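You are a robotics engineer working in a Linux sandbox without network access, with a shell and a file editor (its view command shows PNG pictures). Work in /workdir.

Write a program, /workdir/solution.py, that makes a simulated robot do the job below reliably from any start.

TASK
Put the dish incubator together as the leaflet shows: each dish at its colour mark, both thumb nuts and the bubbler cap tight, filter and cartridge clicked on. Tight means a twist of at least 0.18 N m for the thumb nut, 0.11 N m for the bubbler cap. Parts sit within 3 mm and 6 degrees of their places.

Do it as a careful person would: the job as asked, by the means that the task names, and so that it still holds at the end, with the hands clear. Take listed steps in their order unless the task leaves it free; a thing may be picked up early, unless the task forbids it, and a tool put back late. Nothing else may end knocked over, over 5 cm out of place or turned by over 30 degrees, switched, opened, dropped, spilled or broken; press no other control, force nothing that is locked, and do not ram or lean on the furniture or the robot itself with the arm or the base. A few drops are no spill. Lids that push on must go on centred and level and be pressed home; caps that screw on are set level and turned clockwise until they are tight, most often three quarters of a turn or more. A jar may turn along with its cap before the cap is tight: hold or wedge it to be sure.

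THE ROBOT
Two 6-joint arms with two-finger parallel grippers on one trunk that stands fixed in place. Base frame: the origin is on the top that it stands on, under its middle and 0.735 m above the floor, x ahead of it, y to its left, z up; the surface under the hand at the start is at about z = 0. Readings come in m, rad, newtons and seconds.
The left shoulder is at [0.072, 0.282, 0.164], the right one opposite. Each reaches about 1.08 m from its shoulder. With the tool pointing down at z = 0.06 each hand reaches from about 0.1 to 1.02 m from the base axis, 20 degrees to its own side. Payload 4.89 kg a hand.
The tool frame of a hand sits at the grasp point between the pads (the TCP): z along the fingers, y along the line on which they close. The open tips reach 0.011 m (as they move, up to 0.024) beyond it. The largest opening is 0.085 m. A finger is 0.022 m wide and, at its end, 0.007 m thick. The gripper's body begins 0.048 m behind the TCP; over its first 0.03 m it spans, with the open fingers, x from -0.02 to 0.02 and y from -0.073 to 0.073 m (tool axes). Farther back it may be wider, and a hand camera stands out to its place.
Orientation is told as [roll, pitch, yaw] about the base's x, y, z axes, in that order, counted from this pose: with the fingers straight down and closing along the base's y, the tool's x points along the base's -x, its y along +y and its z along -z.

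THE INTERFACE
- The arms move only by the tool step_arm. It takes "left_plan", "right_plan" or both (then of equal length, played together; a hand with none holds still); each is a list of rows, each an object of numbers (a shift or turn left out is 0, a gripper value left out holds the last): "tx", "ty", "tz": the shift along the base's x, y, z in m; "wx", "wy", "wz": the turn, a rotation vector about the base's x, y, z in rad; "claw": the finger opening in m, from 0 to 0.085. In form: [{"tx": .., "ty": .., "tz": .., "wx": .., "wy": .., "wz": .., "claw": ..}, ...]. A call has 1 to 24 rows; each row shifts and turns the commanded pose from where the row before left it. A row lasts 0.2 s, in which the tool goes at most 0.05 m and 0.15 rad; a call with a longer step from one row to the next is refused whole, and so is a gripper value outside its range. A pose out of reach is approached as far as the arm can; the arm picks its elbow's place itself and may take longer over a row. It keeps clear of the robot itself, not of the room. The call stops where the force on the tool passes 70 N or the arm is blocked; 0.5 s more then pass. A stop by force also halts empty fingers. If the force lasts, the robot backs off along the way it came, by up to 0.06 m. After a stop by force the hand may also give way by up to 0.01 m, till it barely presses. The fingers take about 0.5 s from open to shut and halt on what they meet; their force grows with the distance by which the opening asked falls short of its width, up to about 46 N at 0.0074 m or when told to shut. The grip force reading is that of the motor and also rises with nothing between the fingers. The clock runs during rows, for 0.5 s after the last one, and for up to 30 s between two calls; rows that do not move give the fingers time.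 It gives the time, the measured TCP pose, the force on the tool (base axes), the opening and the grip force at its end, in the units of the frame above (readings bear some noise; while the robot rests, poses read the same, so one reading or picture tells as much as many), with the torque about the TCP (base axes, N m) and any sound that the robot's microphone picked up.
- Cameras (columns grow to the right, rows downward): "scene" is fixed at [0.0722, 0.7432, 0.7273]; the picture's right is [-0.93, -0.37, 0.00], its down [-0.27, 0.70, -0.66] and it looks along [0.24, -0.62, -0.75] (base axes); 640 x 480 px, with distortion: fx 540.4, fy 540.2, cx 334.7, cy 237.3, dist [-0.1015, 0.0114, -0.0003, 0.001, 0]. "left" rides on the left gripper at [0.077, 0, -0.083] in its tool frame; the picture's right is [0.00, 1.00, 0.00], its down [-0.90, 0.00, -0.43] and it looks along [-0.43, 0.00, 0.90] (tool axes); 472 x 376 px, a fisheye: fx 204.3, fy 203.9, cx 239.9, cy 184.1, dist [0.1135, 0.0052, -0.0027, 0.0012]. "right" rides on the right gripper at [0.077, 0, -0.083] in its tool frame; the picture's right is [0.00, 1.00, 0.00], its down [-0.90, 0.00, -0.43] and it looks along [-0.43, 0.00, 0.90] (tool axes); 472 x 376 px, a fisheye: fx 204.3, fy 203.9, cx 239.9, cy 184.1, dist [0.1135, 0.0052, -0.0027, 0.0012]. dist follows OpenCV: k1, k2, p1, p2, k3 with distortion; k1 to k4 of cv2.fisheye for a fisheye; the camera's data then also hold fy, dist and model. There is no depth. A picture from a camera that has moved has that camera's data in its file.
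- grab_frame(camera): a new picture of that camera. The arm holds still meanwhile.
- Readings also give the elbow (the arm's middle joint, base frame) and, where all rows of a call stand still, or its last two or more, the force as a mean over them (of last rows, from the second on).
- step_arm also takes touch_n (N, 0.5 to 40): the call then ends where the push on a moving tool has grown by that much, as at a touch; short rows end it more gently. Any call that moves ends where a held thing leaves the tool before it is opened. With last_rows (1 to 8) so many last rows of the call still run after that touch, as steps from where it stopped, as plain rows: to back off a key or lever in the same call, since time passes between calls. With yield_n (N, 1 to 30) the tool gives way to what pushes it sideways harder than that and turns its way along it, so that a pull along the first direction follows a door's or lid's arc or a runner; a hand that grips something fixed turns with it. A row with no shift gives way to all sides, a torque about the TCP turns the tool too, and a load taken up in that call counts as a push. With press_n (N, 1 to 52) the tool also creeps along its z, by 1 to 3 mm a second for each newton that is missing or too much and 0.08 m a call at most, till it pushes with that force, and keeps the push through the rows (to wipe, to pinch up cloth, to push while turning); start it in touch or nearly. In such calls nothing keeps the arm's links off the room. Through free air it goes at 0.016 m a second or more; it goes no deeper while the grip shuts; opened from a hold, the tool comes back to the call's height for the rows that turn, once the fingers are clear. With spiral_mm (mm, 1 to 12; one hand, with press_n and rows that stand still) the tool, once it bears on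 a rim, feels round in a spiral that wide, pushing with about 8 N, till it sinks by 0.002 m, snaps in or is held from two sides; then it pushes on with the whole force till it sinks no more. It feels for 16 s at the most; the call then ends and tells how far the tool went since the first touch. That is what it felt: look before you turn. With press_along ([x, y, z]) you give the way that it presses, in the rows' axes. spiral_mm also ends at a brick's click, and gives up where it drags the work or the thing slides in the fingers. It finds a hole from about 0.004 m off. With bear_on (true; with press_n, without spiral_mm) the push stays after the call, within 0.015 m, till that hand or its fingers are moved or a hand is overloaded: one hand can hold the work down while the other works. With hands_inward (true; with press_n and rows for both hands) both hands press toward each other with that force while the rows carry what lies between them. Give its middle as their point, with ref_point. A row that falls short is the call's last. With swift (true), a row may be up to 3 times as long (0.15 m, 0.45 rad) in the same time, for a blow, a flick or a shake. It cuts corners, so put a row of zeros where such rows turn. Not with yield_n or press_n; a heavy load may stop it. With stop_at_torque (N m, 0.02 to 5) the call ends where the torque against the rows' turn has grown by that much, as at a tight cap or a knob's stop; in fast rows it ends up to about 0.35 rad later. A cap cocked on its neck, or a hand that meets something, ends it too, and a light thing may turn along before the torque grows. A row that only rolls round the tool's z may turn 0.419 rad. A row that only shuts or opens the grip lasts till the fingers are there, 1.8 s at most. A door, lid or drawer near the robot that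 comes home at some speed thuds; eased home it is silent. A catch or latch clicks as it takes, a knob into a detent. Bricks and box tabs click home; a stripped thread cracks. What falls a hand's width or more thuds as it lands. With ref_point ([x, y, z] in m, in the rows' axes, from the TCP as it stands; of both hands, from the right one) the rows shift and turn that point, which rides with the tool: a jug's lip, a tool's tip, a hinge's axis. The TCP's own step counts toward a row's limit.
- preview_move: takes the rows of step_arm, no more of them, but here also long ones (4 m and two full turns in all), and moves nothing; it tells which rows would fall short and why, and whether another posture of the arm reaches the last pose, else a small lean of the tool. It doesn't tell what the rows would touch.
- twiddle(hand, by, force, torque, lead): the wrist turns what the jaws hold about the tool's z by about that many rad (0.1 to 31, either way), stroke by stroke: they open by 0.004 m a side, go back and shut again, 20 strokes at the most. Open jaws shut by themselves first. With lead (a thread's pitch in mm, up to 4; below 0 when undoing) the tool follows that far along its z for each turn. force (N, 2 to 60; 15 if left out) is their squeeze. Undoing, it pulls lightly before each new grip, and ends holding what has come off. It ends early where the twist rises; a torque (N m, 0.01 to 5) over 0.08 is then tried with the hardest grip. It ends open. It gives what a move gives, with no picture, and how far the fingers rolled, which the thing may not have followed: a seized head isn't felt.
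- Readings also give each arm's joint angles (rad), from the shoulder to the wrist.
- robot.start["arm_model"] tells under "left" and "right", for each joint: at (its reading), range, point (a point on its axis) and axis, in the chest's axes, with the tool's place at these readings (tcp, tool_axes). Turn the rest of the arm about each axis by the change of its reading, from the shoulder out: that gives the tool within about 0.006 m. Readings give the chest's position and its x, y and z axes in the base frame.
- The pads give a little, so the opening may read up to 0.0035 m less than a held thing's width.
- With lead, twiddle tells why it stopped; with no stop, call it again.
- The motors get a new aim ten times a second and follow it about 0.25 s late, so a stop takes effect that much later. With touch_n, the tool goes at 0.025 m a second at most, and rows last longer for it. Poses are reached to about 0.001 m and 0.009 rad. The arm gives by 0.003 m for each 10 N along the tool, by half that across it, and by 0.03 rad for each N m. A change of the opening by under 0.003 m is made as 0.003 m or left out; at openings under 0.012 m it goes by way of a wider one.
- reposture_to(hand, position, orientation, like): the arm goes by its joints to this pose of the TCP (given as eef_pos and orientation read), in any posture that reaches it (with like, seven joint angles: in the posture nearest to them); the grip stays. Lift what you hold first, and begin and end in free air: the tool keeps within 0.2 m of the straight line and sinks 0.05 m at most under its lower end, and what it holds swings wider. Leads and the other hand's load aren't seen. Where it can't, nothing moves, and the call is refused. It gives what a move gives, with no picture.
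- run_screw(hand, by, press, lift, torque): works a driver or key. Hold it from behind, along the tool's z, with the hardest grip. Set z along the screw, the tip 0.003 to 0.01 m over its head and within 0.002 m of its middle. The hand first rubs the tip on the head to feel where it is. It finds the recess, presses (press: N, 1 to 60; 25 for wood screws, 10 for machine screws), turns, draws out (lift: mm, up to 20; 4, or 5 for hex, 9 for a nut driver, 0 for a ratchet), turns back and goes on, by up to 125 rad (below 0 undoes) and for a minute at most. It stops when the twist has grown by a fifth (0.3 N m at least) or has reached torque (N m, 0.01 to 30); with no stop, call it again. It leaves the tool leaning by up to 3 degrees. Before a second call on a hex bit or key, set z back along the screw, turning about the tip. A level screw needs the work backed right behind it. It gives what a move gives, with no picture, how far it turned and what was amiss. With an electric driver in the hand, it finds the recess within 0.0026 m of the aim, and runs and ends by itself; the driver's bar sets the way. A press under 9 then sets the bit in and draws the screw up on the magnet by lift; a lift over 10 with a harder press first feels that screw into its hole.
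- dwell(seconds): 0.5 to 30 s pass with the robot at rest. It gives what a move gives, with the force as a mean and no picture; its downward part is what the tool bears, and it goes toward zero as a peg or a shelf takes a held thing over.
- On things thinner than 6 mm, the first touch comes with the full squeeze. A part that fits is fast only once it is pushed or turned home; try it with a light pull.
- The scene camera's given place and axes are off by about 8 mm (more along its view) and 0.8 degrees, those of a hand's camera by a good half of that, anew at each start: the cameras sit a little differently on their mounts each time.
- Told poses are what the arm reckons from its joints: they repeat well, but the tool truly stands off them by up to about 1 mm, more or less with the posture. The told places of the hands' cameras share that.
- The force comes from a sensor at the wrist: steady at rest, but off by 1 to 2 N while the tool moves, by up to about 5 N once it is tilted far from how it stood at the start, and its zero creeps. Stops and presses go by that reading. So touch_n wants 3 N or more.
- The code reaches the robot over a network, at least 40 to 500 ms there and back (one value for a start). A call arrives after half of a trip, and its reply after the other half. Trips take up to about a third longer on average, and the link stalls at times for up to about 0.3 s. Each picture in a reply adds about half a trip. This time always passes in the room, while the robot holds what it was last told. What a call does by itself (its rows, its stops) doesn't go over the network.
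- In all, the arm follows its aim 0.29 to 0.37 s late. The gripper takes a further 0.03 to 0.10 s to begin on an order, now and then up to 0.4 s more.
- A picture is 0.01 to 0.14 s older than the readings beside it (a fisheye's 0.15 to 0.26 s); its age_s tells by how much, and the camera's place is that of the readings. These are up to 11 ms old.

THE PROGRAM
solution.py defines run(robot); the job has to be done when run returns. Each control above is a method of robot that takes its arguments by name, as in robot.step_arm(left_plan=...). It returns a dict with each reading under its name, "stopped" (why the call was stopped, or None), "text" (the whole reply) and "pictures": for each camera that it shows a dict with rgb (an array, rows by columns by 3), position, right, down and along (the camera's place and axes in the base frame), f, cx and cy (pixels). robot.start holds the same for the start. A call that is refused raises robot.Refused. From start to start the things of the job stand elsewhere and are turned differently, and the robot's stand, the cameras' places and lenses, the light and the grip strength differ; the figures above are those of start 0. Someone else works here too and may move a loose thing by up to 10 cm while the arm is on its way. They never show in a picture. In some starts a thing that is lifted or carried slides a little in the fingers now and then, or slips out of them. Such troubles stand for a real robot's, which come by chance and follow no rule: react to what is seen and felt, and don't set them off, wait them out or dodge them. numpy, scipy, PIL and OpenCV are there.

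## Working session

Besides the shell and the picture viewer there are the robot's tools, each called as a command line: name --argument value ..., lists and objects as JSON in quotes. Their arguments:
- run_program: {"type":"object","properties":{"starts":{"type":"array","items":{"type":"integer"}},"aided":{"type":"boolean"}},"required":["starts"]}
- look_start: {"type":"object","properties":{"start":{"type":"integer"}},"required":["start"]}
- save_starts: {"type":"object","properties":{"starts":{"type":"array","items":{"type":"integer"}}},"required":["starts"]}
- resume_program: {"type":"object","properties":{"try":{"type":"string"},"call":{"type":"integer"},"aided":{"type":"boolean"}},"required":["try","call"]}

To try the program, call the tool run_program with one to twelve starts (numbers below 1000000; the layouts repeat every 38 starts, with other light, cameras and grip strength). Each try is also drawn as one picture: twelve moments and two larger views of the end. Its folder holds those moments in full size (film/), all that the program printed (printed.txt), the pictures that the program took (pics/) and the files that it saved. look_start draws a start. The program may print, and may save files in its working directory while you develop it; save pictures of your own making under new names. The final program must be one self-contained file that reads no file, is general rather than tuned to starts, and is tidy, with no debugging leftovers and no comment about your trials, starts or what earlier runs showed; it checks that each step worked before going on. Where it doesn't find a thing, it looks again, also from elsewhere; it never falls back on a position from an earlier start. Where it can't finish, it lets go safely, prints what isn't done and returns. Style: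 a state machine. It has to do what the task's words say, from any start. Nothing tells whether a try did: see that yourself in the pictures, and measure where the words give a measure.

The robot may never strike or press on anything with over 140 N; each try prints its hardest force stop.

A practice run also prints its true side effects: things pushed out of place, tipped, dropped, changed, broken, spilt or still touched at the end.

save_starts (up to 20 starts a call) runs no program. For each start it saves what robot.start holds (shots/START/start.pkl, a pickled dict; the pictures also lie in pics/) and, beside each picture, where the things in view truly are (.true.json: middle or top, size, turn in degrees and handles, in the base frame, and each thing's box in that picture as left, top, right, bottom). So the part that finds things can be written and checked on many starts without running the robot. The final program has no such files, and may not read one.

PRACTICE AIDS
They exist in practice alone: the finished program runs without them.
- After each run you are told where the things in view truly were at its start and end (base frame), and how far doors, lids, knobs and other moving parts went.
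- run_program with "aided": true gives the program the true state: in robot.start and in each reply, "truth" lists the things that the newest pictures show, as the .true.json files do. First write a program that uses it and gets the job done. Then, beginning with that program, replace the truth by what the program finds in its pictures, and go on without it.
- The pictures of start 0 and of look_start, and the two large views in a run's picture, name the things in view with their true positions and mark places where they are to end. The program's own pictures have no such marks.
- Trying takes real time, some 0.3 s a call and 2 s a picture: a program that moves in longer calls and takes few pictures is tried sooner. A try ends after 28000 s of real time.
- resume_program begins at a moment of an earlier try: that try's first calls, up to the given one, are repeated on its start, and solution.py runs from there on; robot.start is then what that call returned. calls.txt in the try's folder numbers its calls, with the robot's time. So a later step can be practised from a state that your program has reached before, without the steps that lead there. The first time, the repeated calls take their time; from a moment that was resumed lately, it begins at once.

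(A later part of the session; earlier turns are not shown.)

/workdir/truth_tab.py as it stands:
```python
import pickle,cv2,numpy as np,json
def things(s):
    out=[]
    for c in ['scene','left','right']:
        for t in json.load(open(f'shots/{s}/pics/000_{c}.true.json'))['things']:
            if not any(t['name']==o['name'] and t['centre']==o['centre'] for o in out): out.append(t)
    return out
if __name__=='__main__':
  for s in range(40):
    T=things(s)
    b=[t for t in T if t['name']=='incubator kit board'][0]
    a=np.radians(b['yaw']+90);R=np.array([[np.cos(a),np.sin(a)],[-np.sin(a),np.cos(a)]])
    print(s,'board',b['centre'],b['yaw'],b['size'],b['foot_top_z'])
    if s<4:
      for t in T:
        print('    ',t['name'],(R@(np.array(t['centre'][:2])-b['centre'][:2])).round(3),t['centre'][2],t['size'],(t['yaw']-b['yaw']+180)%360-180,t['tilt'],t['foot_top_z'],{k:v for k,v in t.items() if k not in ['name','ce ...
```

```bash
cd /workdir; cat > layout.py <<'E'
from truth_tab import *
cols={'dish plate':(0,200,255),'blue culture dish':(255,0,0),'red culture dish':(0,0,255),'green culture dish':(0,200,0),'yellow culture dish':(0,255,255),'chamber cover':(200,160,100),'humidifier bottle':(255,255,0),'thumb nut':(0,0,0),'bubbler cap':(255,0,255),'gas filter':(0,128,128),'carbon cartridge':(0,90,0),'incubator leaflet':(128,128,128),'incubator kit board':(100,60,60),'incubator base':(60,60,60)}
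tiles=[]
for s in range(40):
    T=things(s)
    im=np.full((240,400,3),255,np.uint8)
    f=lambda p:(int(200-p[1]*330),int(240-p[0]*330))
    for t in T:
        a=np.radians(t['yaw']);sx,sy=t['size'][:2]
        if t['tilt']>45: sx=t['size'][2]
        R=np.array([[np.cos(a),-np.sin(a)],[np.sin(a),np.cos(a)]])
        P=[f(np.array(t['centre'][:2])+R@np.array([i*sx/2,j*sy/2])) for i,j in[(1,1),(1,-1),(-1,-1),(-1,1)]]
        cv2.polylines(im,[np.array(P)],True,cols[t['name']],1)
    cv2.circle(im,f((0.06,0.42)),25,(0,0,0));cv2.circle(im,f((0.06,-0.42)),25,(0,0,0))
    cv2.putText(im,f'{s} n={len(T)}',(5,20),0,.6,(0,0,255),1)
    tiles.append(im)
    odd=[(t['name'],t['tilt'],t['foot_top_z']) for t in T if (t['tilt'] not in (0,90)) or (t['foot_top_z'][0]<0.007 and 'incubator' not in t['name']) or (t['tilt']==90)!=(t['name'] in('bubbler cap','carbon cartridge'))]
    print(s,odd)
cv2.imwrite('view/lay.png',np.vstack([np.hstack(tiles[i:i+5]) for i in range(0,40,5)]))
E
python3 layout.py
```

```text
0 []
1 [('bubbler cap', 90, [-0.006, 0.041]), ('carbon cartridge', 90, [-0.002, 0.028])]
2 [('bubbler cap', 90, [0.005, 0.045])]
3 []
4 []
5 [('dish plate', 9, [0.0, 0.026]), ('carbon cartridge', 90, [-0.005, 0.031])]
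6 []
7 [('humidifier bottle', 14, [0.0, 0.077]), ('thumb nut', 90, [-0.003, 0.029])]
8 [('carbon cartridge', 90, [-0.003, 0.029])]
9 [('dish plate', 7, [0.0, 0.026]), ('thumb nut', 44, [-0.007, 0.029]), ('carbon cartridge', 90, [-0.005, 0.031])]
10 []
11 [('humidifier bottle', 90, [0.0, 0.036])]
12 [('chamber cover', 4, [0.0, 0.073]), ('bubbler cap', 90, [0.005, 0.045]), ('carbon cartridge', 90, [0.005, 0.036])]
13 [('dish plate', 6, [0.0, 0.026])]
14 [('bubbler cap', 90, [0.005, 0.046]), ('carbon cartridge', 90, [0.006, 0.036])]
15 []
16 []
17 []
18 []
19 [('chamber cover', 5, [0.0, 0.073])]
20 []
21 [('dish plate', 7, [0.0, 0.026])]
22 []
23 [('carbon cartridge', 0, [0.008, 0.066])]
24 []
25 []
26 []
27 []
28 [('thumb nut', 10, [0.006, 0.026])]
29 [('chamber cover', 4, [0.0, 0.073]), ('thumb nut', 10, [0.006, 0.026]), ('bubbler cap', 90, [0.005, 0.045]), ('carbon cartridge', 90, [0.004, 0.038])]
30 []
31 []
32 [('dish plate', 11, [0.0, 0.027]), ('humidifier bottle', 90, [0.0, 0.036])]
33 []
34 []
35 [('humidifier bottle', 90, [0.0, 0.036]), ('bubbler cap', 0, [0.011, 0.074])]
36 [('bubbler cap', 90, [0.005, 0.046]), ('carbon cartridge', 90, [0.005, 0.036])]
37 [('bubbler cap', 90, [0.005, 0.046]), ('carbon cartridge', 90, [0.006, 0.036])]
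38 []
39 [('bubbler cap', 90, [-0.006, 0.041])]
```

View /workdir/view/lay.png

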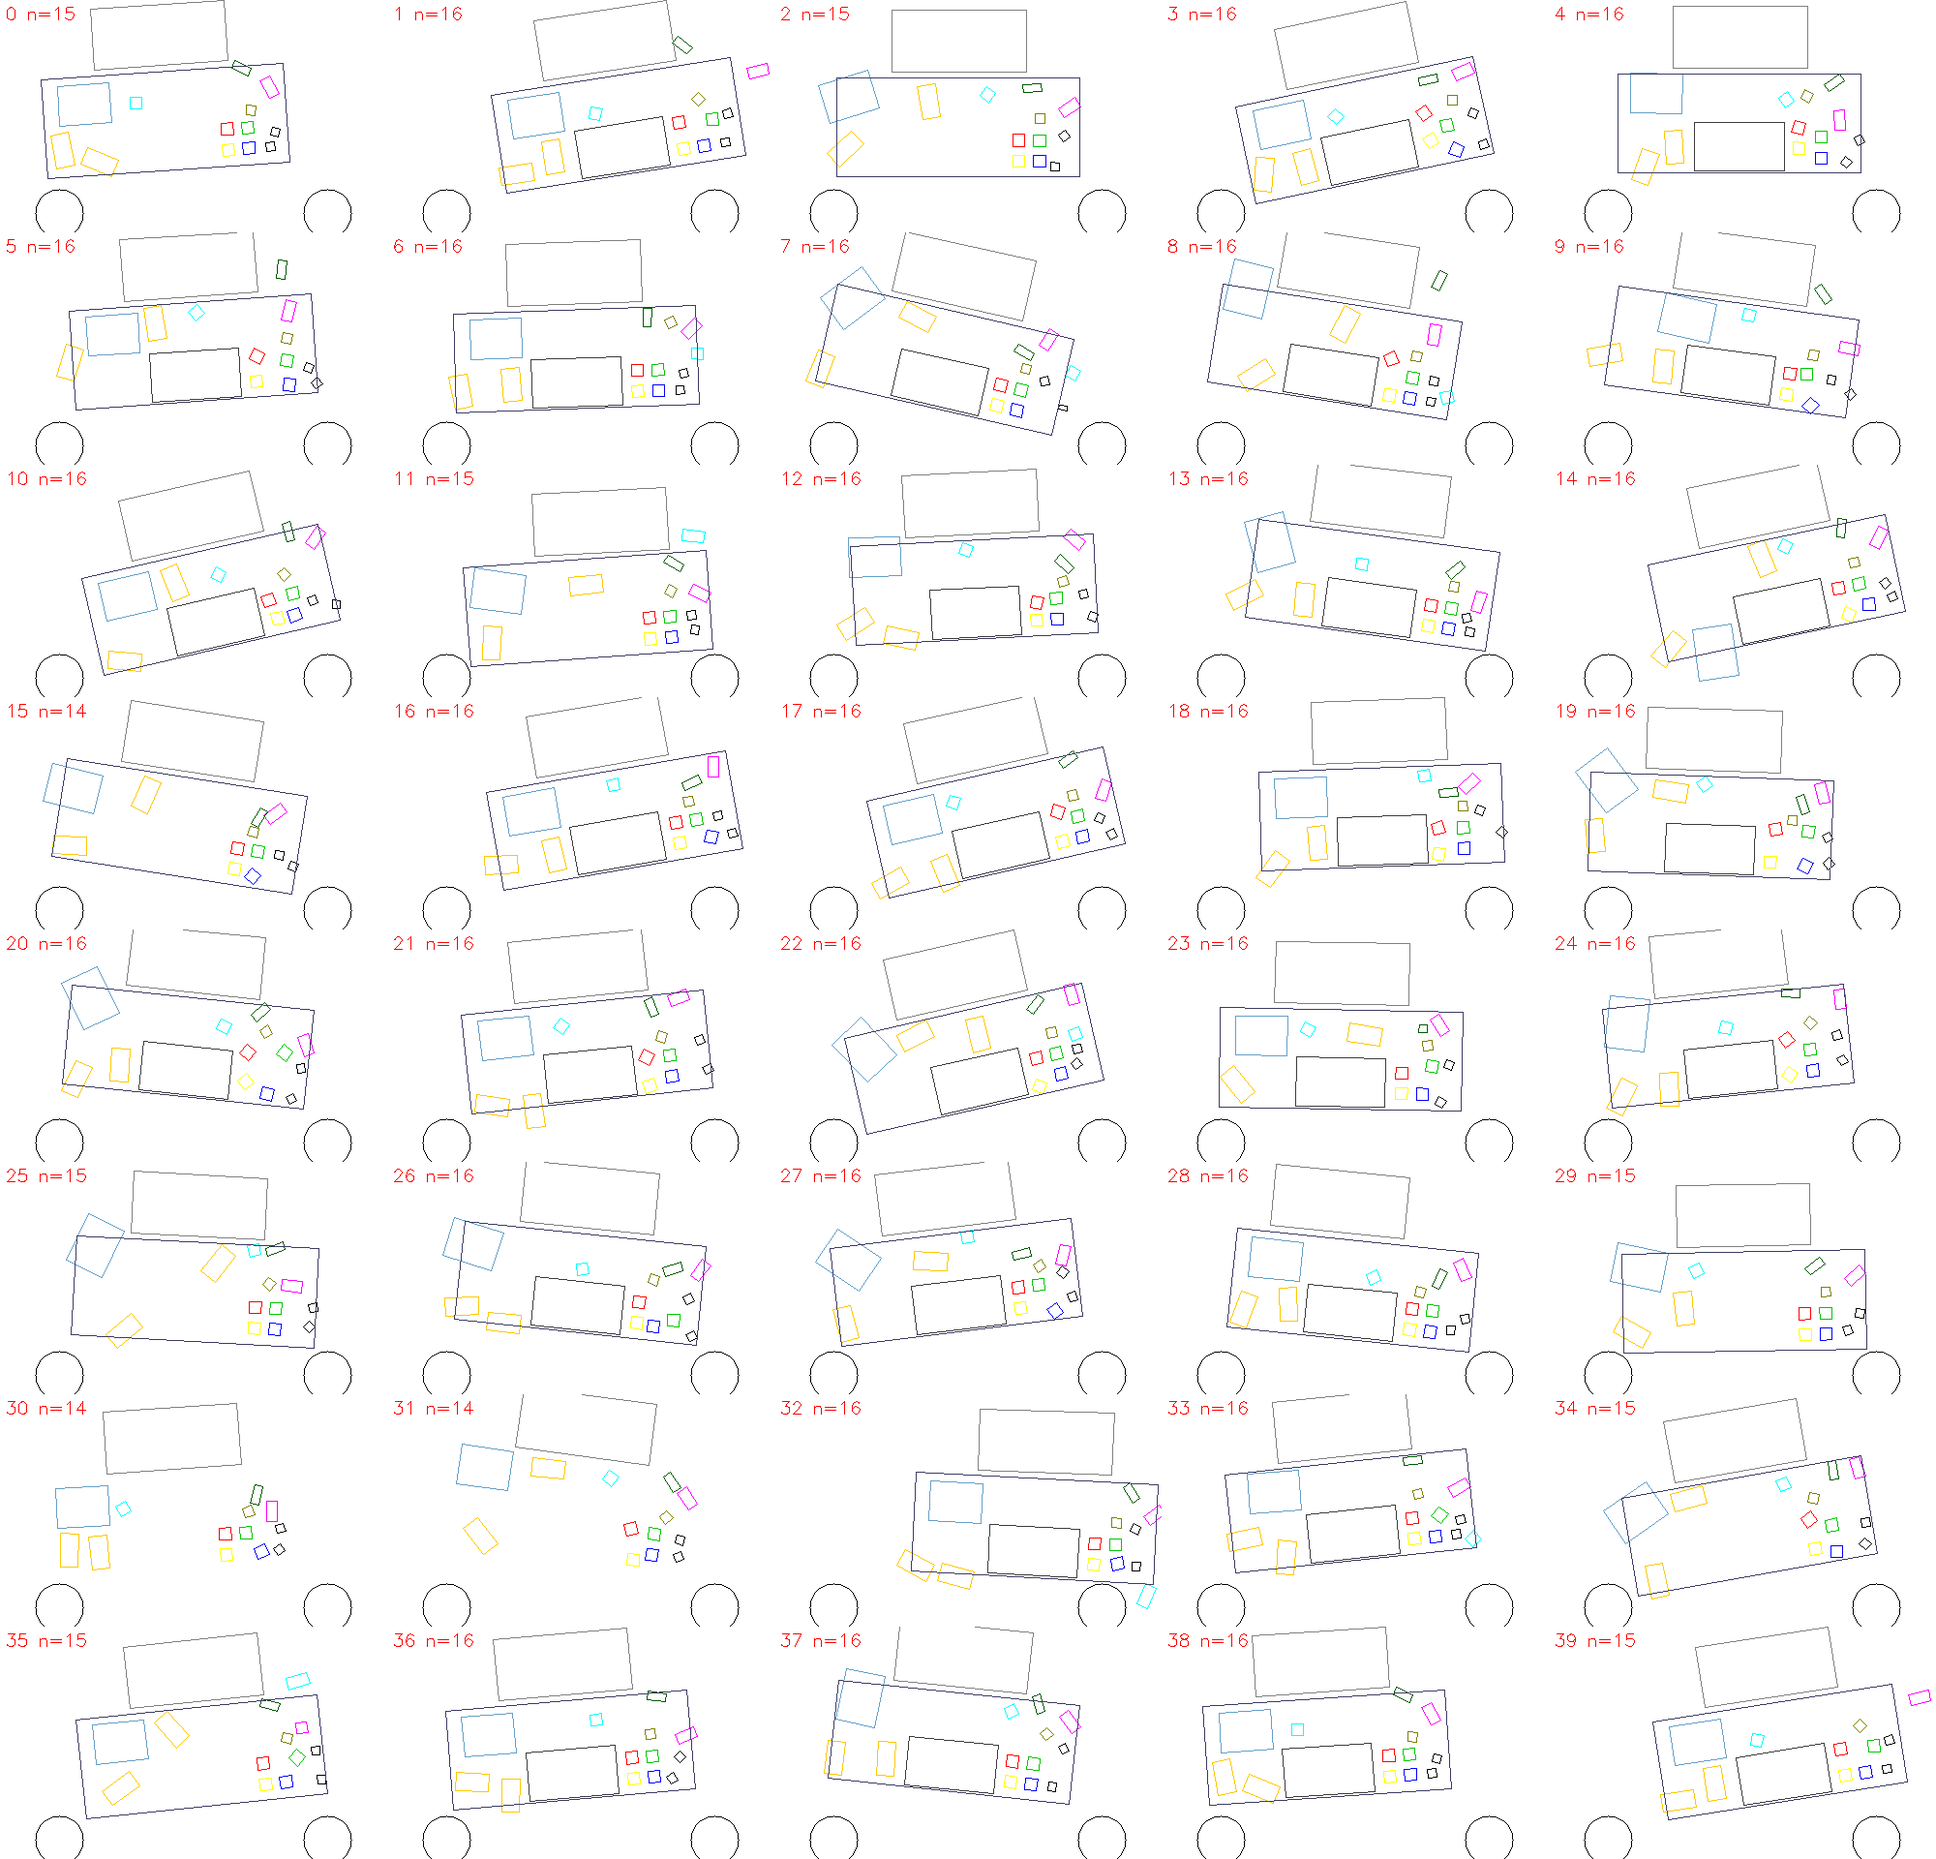

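```bash
cd /workdir; cat > lib0.py <<'E'
import numpy as np, pickle, cv2, time
from scipy.spatial.transform import Rotation as Rot
R0=np.diag([-1.,1.,-1.])
def rotv(v): return Rot.from_rotvec(v).as_matrix()
def Rz(a): return rotv([0,0,a])
def Ry(a): return rotv([0,a,0])
def Rx(a): return rotv([a,0,0])
CAM=np.array([0.077,0,-0.083])
class Bot:
    def __init__(s,robot):
        s.r=robot; s.last=robot.start; s.n=0
    def pose(s,h):
        return np.array(s.last[h+'_eef_pos']), Rot.from_euler('xyz',s.last[h+'_orientation']).as_matrix()@R0
    def step(s,h,rows,**kw):
        s.last=s.r.step_arm(**{h+'_plan':rows},**kw)
        if s.last['stopped']: print('STOP',s.last['stopped'])
        return s.last
    def rows(s,h,p,R=None,claw=None,v=0.045,w=0.14):
        p0,Ra=s.pose(h)
        d=np.array(p)-p0
        rv=np.zeros(3) if R is None else Rot.from_matrix(R@Ra.T).as_rotvec()
        n=int(max(1,np.ceil(np.linalg.norm(d)/v),np.ceil(np.linalg.norm(rv)/w)))
        row=dict(zip(['tx','ty','tz','wx','wy','wz'],map(float,np.r_[d,rv]/n)))
        if claw is not None: row['claw']=claw
        return [row]*n
    def move(s,h,p,R=None,claw=None,v=0.045,w=0.14,**kw):
        rows=s.rows(h,p,R,claw,v,w)
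        for i in range(0,len(rows),24):
            s.step(h,rows[i:i+24],**kw)
            if s.last['stopped']: break
        return s.last
    def pic(s,c,name=None):
        r=s.r.grab_frame(camera=c)
        p=r['pictures'][c]
        if name:
            pickle.dump({'pic':p,'truth':r.get('truth'),'pose':s.pose(c) if c!='scene' else None},open(name+'.pkl','wb'))
        return p
E
cat > exp1.py <<'E'
def run(robot):
    b=Bot(robot)
    print(robot.start.keys())
    print(robot.start.get('truth'))
    b.move('right',[0.4,-0.3,0.3])
    print(b.last['text']); print(b.last.keys(), b.last['pictures'].keys())
    b.move('left',[0.40,0.33,0.33])
    R=Rz(np.radians(4))@Ry(np.radians(-30))@R0
    k=0
    for (x,z) in [(0.47,0.27),(0.43,0.19)]:
        for y in ([0.24,0.14,0.04,-0.04] if k==0 else [-0.04,0.04,0.14,0.24]):
            c=np.array([x-(y-0.1)*0.07,y,z])
            b.move('left',c-R@CAM,R)
            b.step('left',[{}])
            b.pic('left',f'leaf{k}');k+=1
            print(b.last['left_eef_pos'],c-R@CAM)
    b.move('left',[0.40,0.24,0.3],R)
    r=robot.grab_frame(camera='left'); print(r.keys(), r['text'])
E
cat lib0.py exp1.py > solution.py
```

```text
(no output)
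```

run_program --starts '[0]' --aided true

```text
start 0: the program ran to its end; ended at 28 s after 28 calls; force stops 0; side effects: none; picture: runs/004_start0/film.png
truly, at the start (base frame, m): dish plate middle [0.219, 0.294, 0.015], turned 157.0 degrees; dish plate middle [0.256, 0.41, 0.015], turned 101.0 degrees; blue culture dish middle [0.263, -0.174, 0.015], turned -86.0 degrees; red culture dish middle [0.323, -0.105, 0.015], turned -86.0 degrees; green culture dish middle [0.327, -0.169, 0.015], turned -86.0 degrees; yellow culture dish middle [0.258, -0.109, 0.015], turned -86.0 degrees; chamber cover middle [0.4, 0.342, 0.037], turned -86.0 degrees; humidifier bottle middle [0.405, 0.18, 0.042], turned 88.0 degrees; thumb nut middle [0.268, -0.241, 0.015], turned -86.0 degrees; thumb nut middle [0.313, -0.256, 0.015], turned 166.0 degrees; bubbler cap middle [0.454, -0.237, 0.025], turned 28.0 degrees; gas filter middle [0.382, -0.18, 0.024], turned -95.0 degrees; carbon cartridge middle [0.514, -0.15, 0.021], turned 64.0 degrees; incubator leaflet middle [0.618, 0.108, 0.133], turned -86.0 degrees; incubator kit board middle [0.349, 0.088, 0.023], turned -86.0 degrees
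truly, at the end (base frame, m): dish plate middle [0.219, 0.294, 0.015], turned 157.0 degrees; dish plate middle [0.256, 0.41, 0.015], turned 101.0 degrees; blue culture dish middle [0.263, -0.174, 0.015], turned -86.0 degrees; red culture dish middle [0.323, -0.105, 0.015], turned -86.0 degrees; green culture dish middle [0.327, -0.169, 0.015], turned -86.0 degrees; yellow culture dish middle [0.258, -0.109, 0.015], turned -86.0 degrees; chamber cover middle [0.4, 0.342, 0.037], turned -86.0 degrees; humidifier bottle middle [0.405, 0.18, 0.042], turned 88.0 degrees; thumb nut middle [0.268, -0.241, 0.015], turned -86.0 degrees; thumb nut middle [0.313, -0.256, 0.015], turned 166.0 degrees; bubbler cap middle [0.454, -0.237, 0.025], turned 28.0 degrees; gas filter middle [0.382, -0.18, 0.024], turned -95.0 degrees; carbon cartridge middle [0.514, -0.15, 0.021], turned 64.0 degrees; incubator leaflet middle [0.618, 0.108, 0.133], turned -86.0 degrees; incubator base middle [0.277, 0.083, 0.055], turned -86.0 degrees; incubator kit board middle [0.349, 0.088, 0.023], turned -86.0 degrees
 -0.237, 0.025], 'size': [0.034, 0.034, 0.063], 'yaw': 28.0, 'tilt': 90, 'foot_top_z': [0.008, 0.042]}, {'name': 'gas filter', 'centre': [0.382, -0.18, 0.024], 'size': [0.03, 0.03, 0.032], 'yaw': -95.0, 'tilt': 0, 'foot_top_z': [0.008, 0.04]}, {'name': 'carbon cartridge', 'centre': [0.514, -0.15, 0.021], 'size': [0.026, 0.026, 0.058], 'yaw': 64.0, 'tilt': 90, 'foot_top_z': [0.008, 0.034]}, {'name': 'incubator leaflet', 'centre': [0.618, 0.108, 0.133], 'size': [0.42, 0.193, 0.265], 'yaw': -86.0, 'tilt': 0, 'foot_top_z': [0.0, 0.265]}, {'name': 'incubator kit board', 'centre': [0.349, 0.088, 0.023], 'size': [0.76, 0.31, 0.046], 'yaw': -86.0, 'tilt': 0, 'foot_top_z': [0.0, 0.046]}]
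t: 1.8
left_eef_pos: [0.5702, 0.3285, 0.3093]
left_orientation: [0.0, 0.0, 0.0]
left_contact_force: [0.0, -0.2, 0.0]
left_ft_torque: [0.04, 0.0, 0.0]
left_grip_width: 0.0853
left_gripper_force: 0.0
left_joint angles: [-0.084, 0.024, 0.0, 1.642, 1.667, 1.571, -0.084]
left_elbow: [0.071, 0.4143, 0.5889]
right_eef_pos: [0.3998, -0.2997, 0.2994]
right_orientation: [0.002, -0.003, 0.0]
right_contact_force: [0.8, 0.1, -0.2]
right_ft_torque: [-0.01, 0.13, -0.01]
right_grip_width: 0.0853
right_gripper_force: 0.0
right_joint angles: [-0.042, -0.38, 0.0, 1.995, 1.618, 1.569, -0.042]
right_elbow: [-0.0972, -0.4059, 0.559]
right joints allow a turn about the tool's z of: [2.967, -2.967]
chest position: [-0.0001, -0.0, 0.1639]
chest axes: [[1.0, -0.0001, 0.0], [0.0001, 1.0, 0.0], [0.0, 0.0, 1.0]]
dict_keys(['stopped', 'text', 't', 'left_eef_pos', 'left_orientation', 'left_contact_force', 'left_ft_torque', 'left_grip_width', 'left_gripper_force', 'left_joint angles', 'left_elbow', 'right_eef_pos', 'right_orientation', 'right_contact_force', 'right_ft_torque', 'right_grip_width', 'right_gripper_force', 'right_joint angles', 'right_elbow', "right joints allow a turn about the tool's z of", 'chest position', 'chest axes', 'truth', 'pictures']) dict_keys([])
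[0.568, 0.2474, 0.2369] [0.56812043 0.24754653 0.23661989]
[0.5752, 0.1471, 0.2363] [0.57512043 0.14754653 0.23661989]
[0.5819, 0.0482, 0.2361] [0.58212043 0.04754653 0.23661989]
[0.5876, -0.0328, 0.2373] [ 0.58772043 -0.03245347  0.23661989]
[0.548, -0.032, 0.157] [ 0.54772043 -0.03245347  0.15661989]
[0.5426, 0.0471, 0.1563] [0.54212043 0.04754653 0.15661989]
[0.5347, 0.1476, 0.1563] [0.53512043 0.14754653 0.15661989]
[0.5277, 0.2472, 0.1566] [0.52812043 0.24754653 0.15661989]
dict_keys(['stopped', 'text', 'taken', 'truth', 'pictures']) taken
```

```bash
cd /workdir; ls -R runs/004_start0 | head -60; cat runs/004_start0/calls.txt | head -12; python3 -c "
import pickle,cv2,numpy as np,glob
ims=[]
for k in range(8):
    f=glob.glob(f'runs/004_start0/**/leaf{k}.pkl',recursive=True)[0]
    im=pickle.load(open(f,'rb'))['pic']['rgb'][::-1,::-1,::-1]
    ims.append(im)
cv2.imwrite('view/a.png',np.vstack([np.hstack(ims[:4]),np.hstack(ims[4:][::-1])]))
"
```

```text
runs/004_start0:
calls.txt
film
film.png
leaf0.pkl
leaf1.pkl
leaf2.pkl
leaf3.pkl
leaf4.pkl
leaf5.pkl
leaf6.pkl
leaf7.pkl
pics
printed.txt
solution.py

runs/004_start0/film:
00_0s.png
01_5s.png
02_5s.png
03_11s.png
04_11s.png
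05_16s.png
06_16s.png
07_21s.png
08_21s.png
09_27s.png
10_27s.png
11_28s.png

runs/004_start0/pics:
000_left.json
000_left.png
000_right.json
000_right.png
000_scene.json
000_scene.png
006_left.json
006_left.png
009_left.json
009_left.png
013_left.json
013_left.png
016_left.json
016_left.png
020_left.json
020_left.png
023_left.json
023_left.png
027_left.json
027_left.png
030_left.json
030_left.png
033_left.json
033_left.png
1 1.8 s step_arm
2 3.4 s step_arm
3 5.3 s step_arm
4 6.3 s step_arm
5 6.5 s grab_frame
6 8.0 s step_arm
7 9.1 s step_arm
8 9.3 s grab_frame
9 10.8 s step_arm
10 11.8 s step_arm
11 12.0 s grab_frame
12 13.3 s step_arm
```

View /workdir/view/a.png

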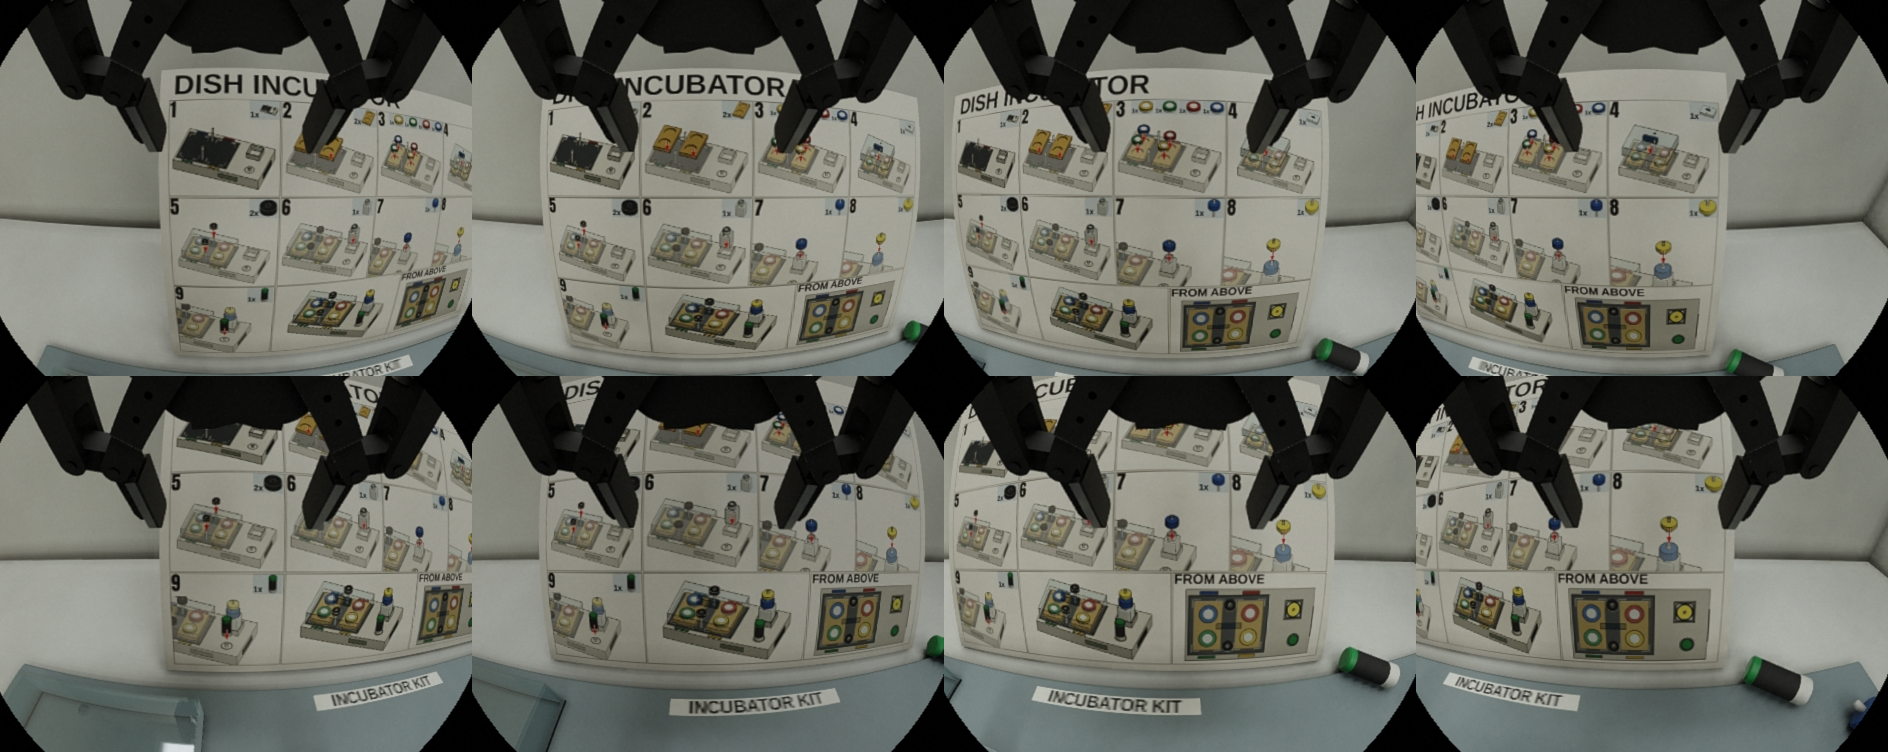

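```bash
cd /workdir; python3 -c "
import pickle,cv2,numpy as np,glob
def g(k): return pickle.load(open(f'runs/004_start0/leaf{k}.pkl','rb'))['pic']['rgb'][::-1,::-1,::-1]
a=g(5)[80:300,110:400]; b=g(6)[80:300,60:350]; c=g(1)[80:300,70:360]; d=g(2)[80:300,100:390]
im=np.vstack([np.hstack([c,d]),np.hstack([b,a])])
im=cv2.resize(im,None,fx=3.2,fy=3.2,interpolation=cv2.INTER_CUBIC)
cv2.imwrite('view/a.png',np.clip(im*1.6,0,255).astype(np.uint8))
"
cat > exp2.py <<'E'
def run(robot):
    b=Bot(robot)
    b.move('right',[0.4,-0.35,0.33])
    b.move('left',[0.40,0.33,0.33])
    k=0
    def look(h,c,pitch,yaw=4):
        nonlocal k
        R=Rz(np.radians(yaw))@Ry(np.radians(pitch))@R0
        b.move(h,np.array(c)-R@CAM,R)
        b.step(h,[{}])
        b.pic(h,f'v{k}');k+=1
        print(k,b.last[h+'_eef_pos'],np.array(c)-R@CAM,b.last[h+'_joint angles'])
    look('left',[0.30,0.3,0.33],10)
    look('left',[0.27,0.09,0.30],10)
    look('left',[0.25,0.12,0.20],0)
    look('left',[0.25,0.0,0.20],0)
    look('left',[0.17,0.10,0.17],-15)
    look('left',[0.17,0.0,0.17],-15)
    look('left',[0.33,0.18,0.19],-5)
    look('left',[0.35,0.34,0.20],-5)
    look('left',[0.22,0.35,0.15],0)
    b.move('left',[0.40,0.4,0.33])
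    look('right',[0.33,-0.18,0.33],10)
    look('right',[0.27,-0.15,0.15],0)
    look('right',[0.26,-0.24,0.13],0)
    look('right',[0.34,-0.18,0.14],0)
    look('right',[0.42,-0.24,0.14],0)
    look('right',[0.47,-0.17,0.14],0)
    look('right',[0.38,-0.24,0.10],-25)
E
cat lib0.py exp2.py > solution.py
```

```text
(no output)
```

View /workdir/view/a.png

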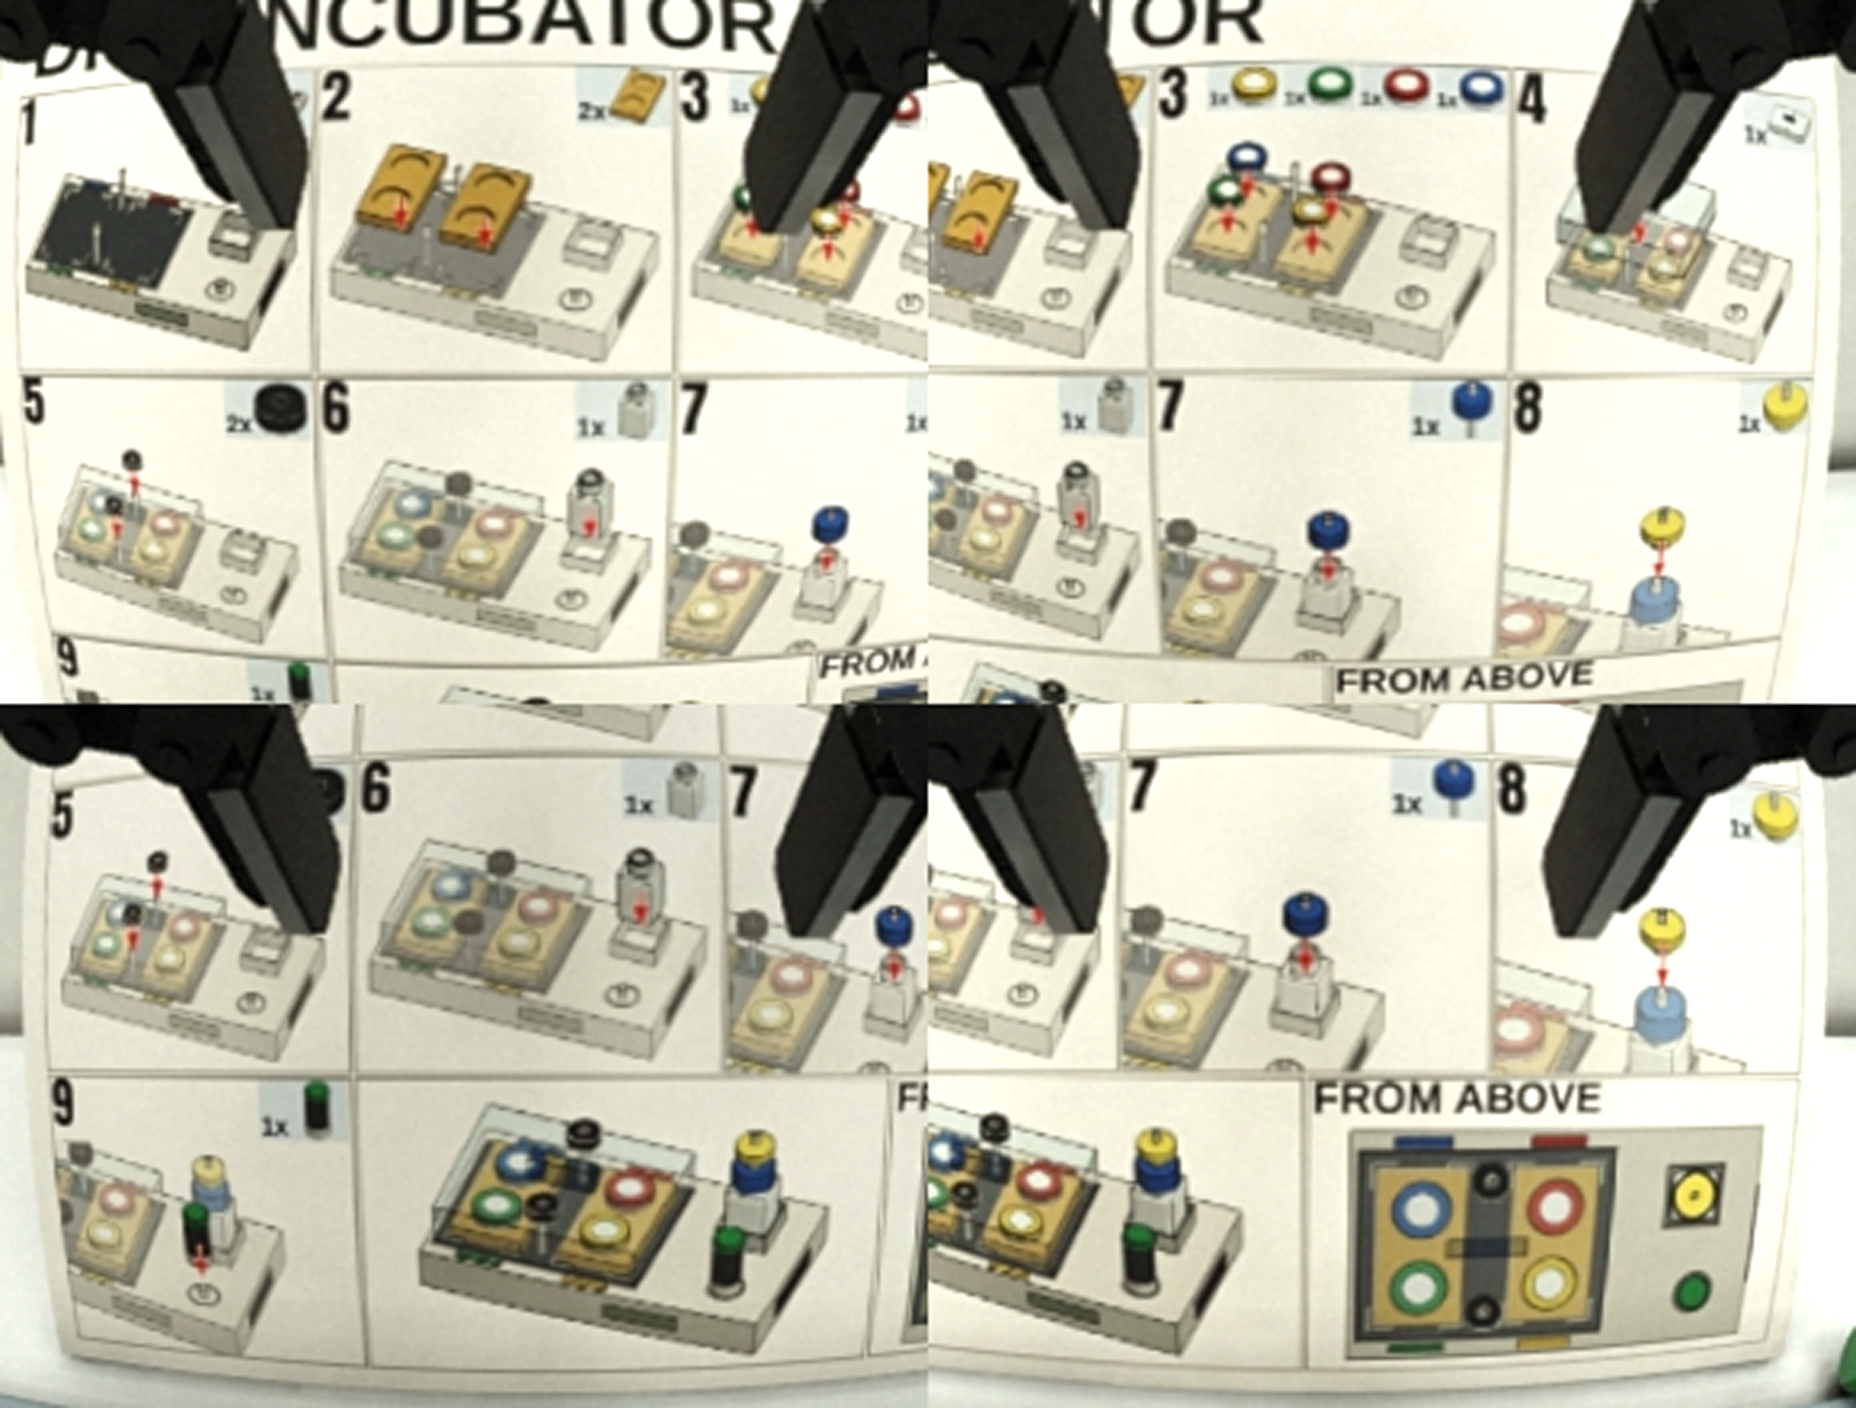

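run_program --starts '[0]' --aided true

```text
start 0: the program ran to its end; ended at 52 s after 51 calls; force stops 0; side effects: none; picture: runs/005_start0/film.png
truly, at the start (base frame, m): dish plate middle [0.219, 0.294, 0.015], turned 157.0 degrees; dish plate middle [0.256, 0.41, 0.015], turned 101.0 degrees; blue culture dish middle [0.263, -0.174, 0.015], turned -86.0 degrees; red culture dish middle [0.323, -0.105, 0.015], turned -86.0 degrees; green culture dish middle [0.327, -0.169, 0.015], turned -86.0 degrees; yellow culture dish middle [0.258, -0.109, 0.015], turned -86.0 degrees; chamber cover middle [0.4, 0.342, 0.037], turned -86.0 degrees; humidifier bottle middle [0.405, 0.18, 0.042], turned 88.0 degrees; thumb nut middle [0.268, -0.241, 0.015], turned -86.0 degrees; thumb nut middle [0.313, -0.256, 0.015], turned 166.0 degrees; bubbler cap middle [0.454, -0.237, 0.025], turned 28.0 degrees; gas filter middle [0.382, -0.18, 0.024], turned -95.0 degrees; carbon cartridge middle [0.514, -0.15, 0.021], turned 64.0 degrees; incubator leaflet middle [0.618, 0.108, 0.133], turned -86.0 degrees; incubator kit board middle [0.349, 0.088, 0.023], turned -86.0 degrees
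truly, at the end (base frame, m): dish plate middle [0.225, 0.29, 0.015], turned 159.0 degrees; dish plate middle [0.259, 0.407, 0.015], turned 103.0 degrees; blue culture dish middle [0.287, -0.176, 0.015], turned -84.0 degrees; red culture dish middle [0.344, -0.104, 0.015], turned -84.0 degrees; green culture dish middle [0.351, -0.169, 0.015], turned -84.0 degrees; yellow culture dish middle [0.279, -0.111, 0.015], turned -84.0 degrees; chamber cover middle [0.405, 0.345, 0.037], turned -84.0 degrees; humidifier bottle middle [0.416, 0.183, 0.042], turned 90.0 degrees; thumb nut middle [0.294, -0.243, 0.015], turned -84.0 degrees; thumb nut middle [0.34, -0.256, 0.015], turned 169.0 degrees; bubbler cap middle [0.504, -0.268, 0.025], turned -56.0 degrees; gas filter middle [0.407, -0.178, 0.024], turned -93.0 degrees; carbon cartridge middle [0.528, -0.138, 0.021], turned 152.0 degrees; incubator kit board middle [0.363, 0.089, 0.023], turned -84.0 degrees; incubator leaflet middle [0.62, 0.108, 0.133], turned -85.0 degrees; incubator base middle [0.292, 0.081, 0.055], turned -84.0 degrees
1 [0.3611, 0.304, 0.2352] [0.36126779 0.30428426 0.23489005] [-0.061, -0.356, 0.0, 2.11, 1.578, 1.573, 0.007]
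2 [0.3309, 0.0944, 0.2039] [0.33126779 0.09428426 0.20489005] [0.494, -0.094, 0.0, 2.004, 1.761, 1.471, 0.56]
3 [0.3272, 0.1258, 0.1172] [0.32681243 0.12537125 0.117     ] [0.49, -0.105, 0.0, 2.293, 2.183, 1.571, 0.555]
4 [0.3268, 0.0054, 0.1168] [0.32681243 0.00537125 0.117     ] [0.723, 0.127, 0.0, 2.063, 2.194, 1.571, 0.798]
5 [0.2653, 0.1068, 0.1103] [0.26562476 0.10668673 0.10975722] [0.756, -0.171, 0.0, 2.454, 2.457, 1.765, 0.81]
6 [0.2659, 0.0067, 0.1095] [0.26562476 0.00668673 0.10975722] [0.93, 0.065, 0.0, 2.231, 2.442, 1.789, 0.981]
7 [0.4133, 0.1856, 0.1142] [0.41373644 0.18585542 0.11402683] [0.283, -0.058, 0.0, 2.293, 2.323, 1.602, 0.349]
8 [0.4335, 0.3466, 0.1244] [0.43373644 0.34585542 0.12402683] [-0.171, -0.206, 0.0, 2.381, 2.258, 1.562, -0.096]
9 [0.2974, 0.3551, 0.0663] [0.29681243 0.35537125 0.067     ] [-0.305, -0.534, 0.0, 2.705, 2.171, 1.574, -0.232]
10 [0.3907, -0.176, 0.2346] [ 0.39126779 -0.17571574  0.23489005] [0.281, -0.122, 0.0, 1.939, 1.646, 1.536, 0.211]
11 [0.3467, -0.145, 0.0675] [ 0.34681243 -0.14462875  0.067     ] [0.421, 0.0, 0.0, 2.365, 2.361, 1.571, 0.346]
12 [0.3371, -0.2342, 0.0469] [ 0.33681243 -0.23462875  0.047     ] [0.176, -0.12, 0.0, 2.553, 2.438, 1.569, 0.11]
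13 [0.414, -0.1761, 0.0558] [ 0.41681243 -0.17462875  0.057     ] [0.288, 0.106, 0.0, 2.286, 2.381, 1.573, 0.236]
14 [0.4997, -0.2338, 0.0583] [ 0.49681243 -0.23462875  0.057     ] [0.115, 0.195, 0.0, 2.176, 2.386, 1.569, 0.026]
15 [0.5468, -0.1645, 0.0569] [ 0.54681243 -0.16462875  0.057     ] [0.234, 0.346, 0.0, 1.967, 2.313, 1.566, 0.164]
16 [0.4851, -0.2327, 0.0573] [ 0.48460757 -0.23268513  0.05731806] [0.14, 0.175, 0.0, 2.487, 3.096, 1.6, 0.059]
```

```bash
cd /workdir; cat > mont.py <<'E'
import pickle,cv2,numpy as np,sys
def load(f):
    if f.endswith('.pkl'): return pickle.load(open(f,'rb'))['pic']['rgb'][:,:,::-1]
    return cv2.imread(f)
def mont(files,out='view/a.png',cols=3,scale=1.35,gain=1.3,flip=True,crop=None):
    ims=[]
    for f in files:
        im=load(f)
        if crop: im=im[crop[1]:crop[3],crop[0]:crop[2]]
        if flip: im=im[::-1,::-1]
        im=np.clip(cv2.resize(im,None,fx=scale,fy=scale,interpolation=cv2.INTER_CUBIC)*float(gain),0,255).astype(np.uint8)
        cv2.putText(im,f.split('/')[-1],(3,15),0,.5,(0,255,255),1)
        ims.append(im)
    while len(ims)%cols: ims.append(ims[0]*0)
    cv2.imwrite(out,np.vstack([np.hstack(ims[i:i+cols]) for i in range(0,len(ims),cols)]))
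E
python3 -c "
from mont import *
mont([f'runs/005_start0/v{k}.pkl' for k in range(9)])
mont([f'runs/005_start0/v{k}.pkl' for k in range(9,16)],'view/b.png')
"
```

```text
(no output)
```

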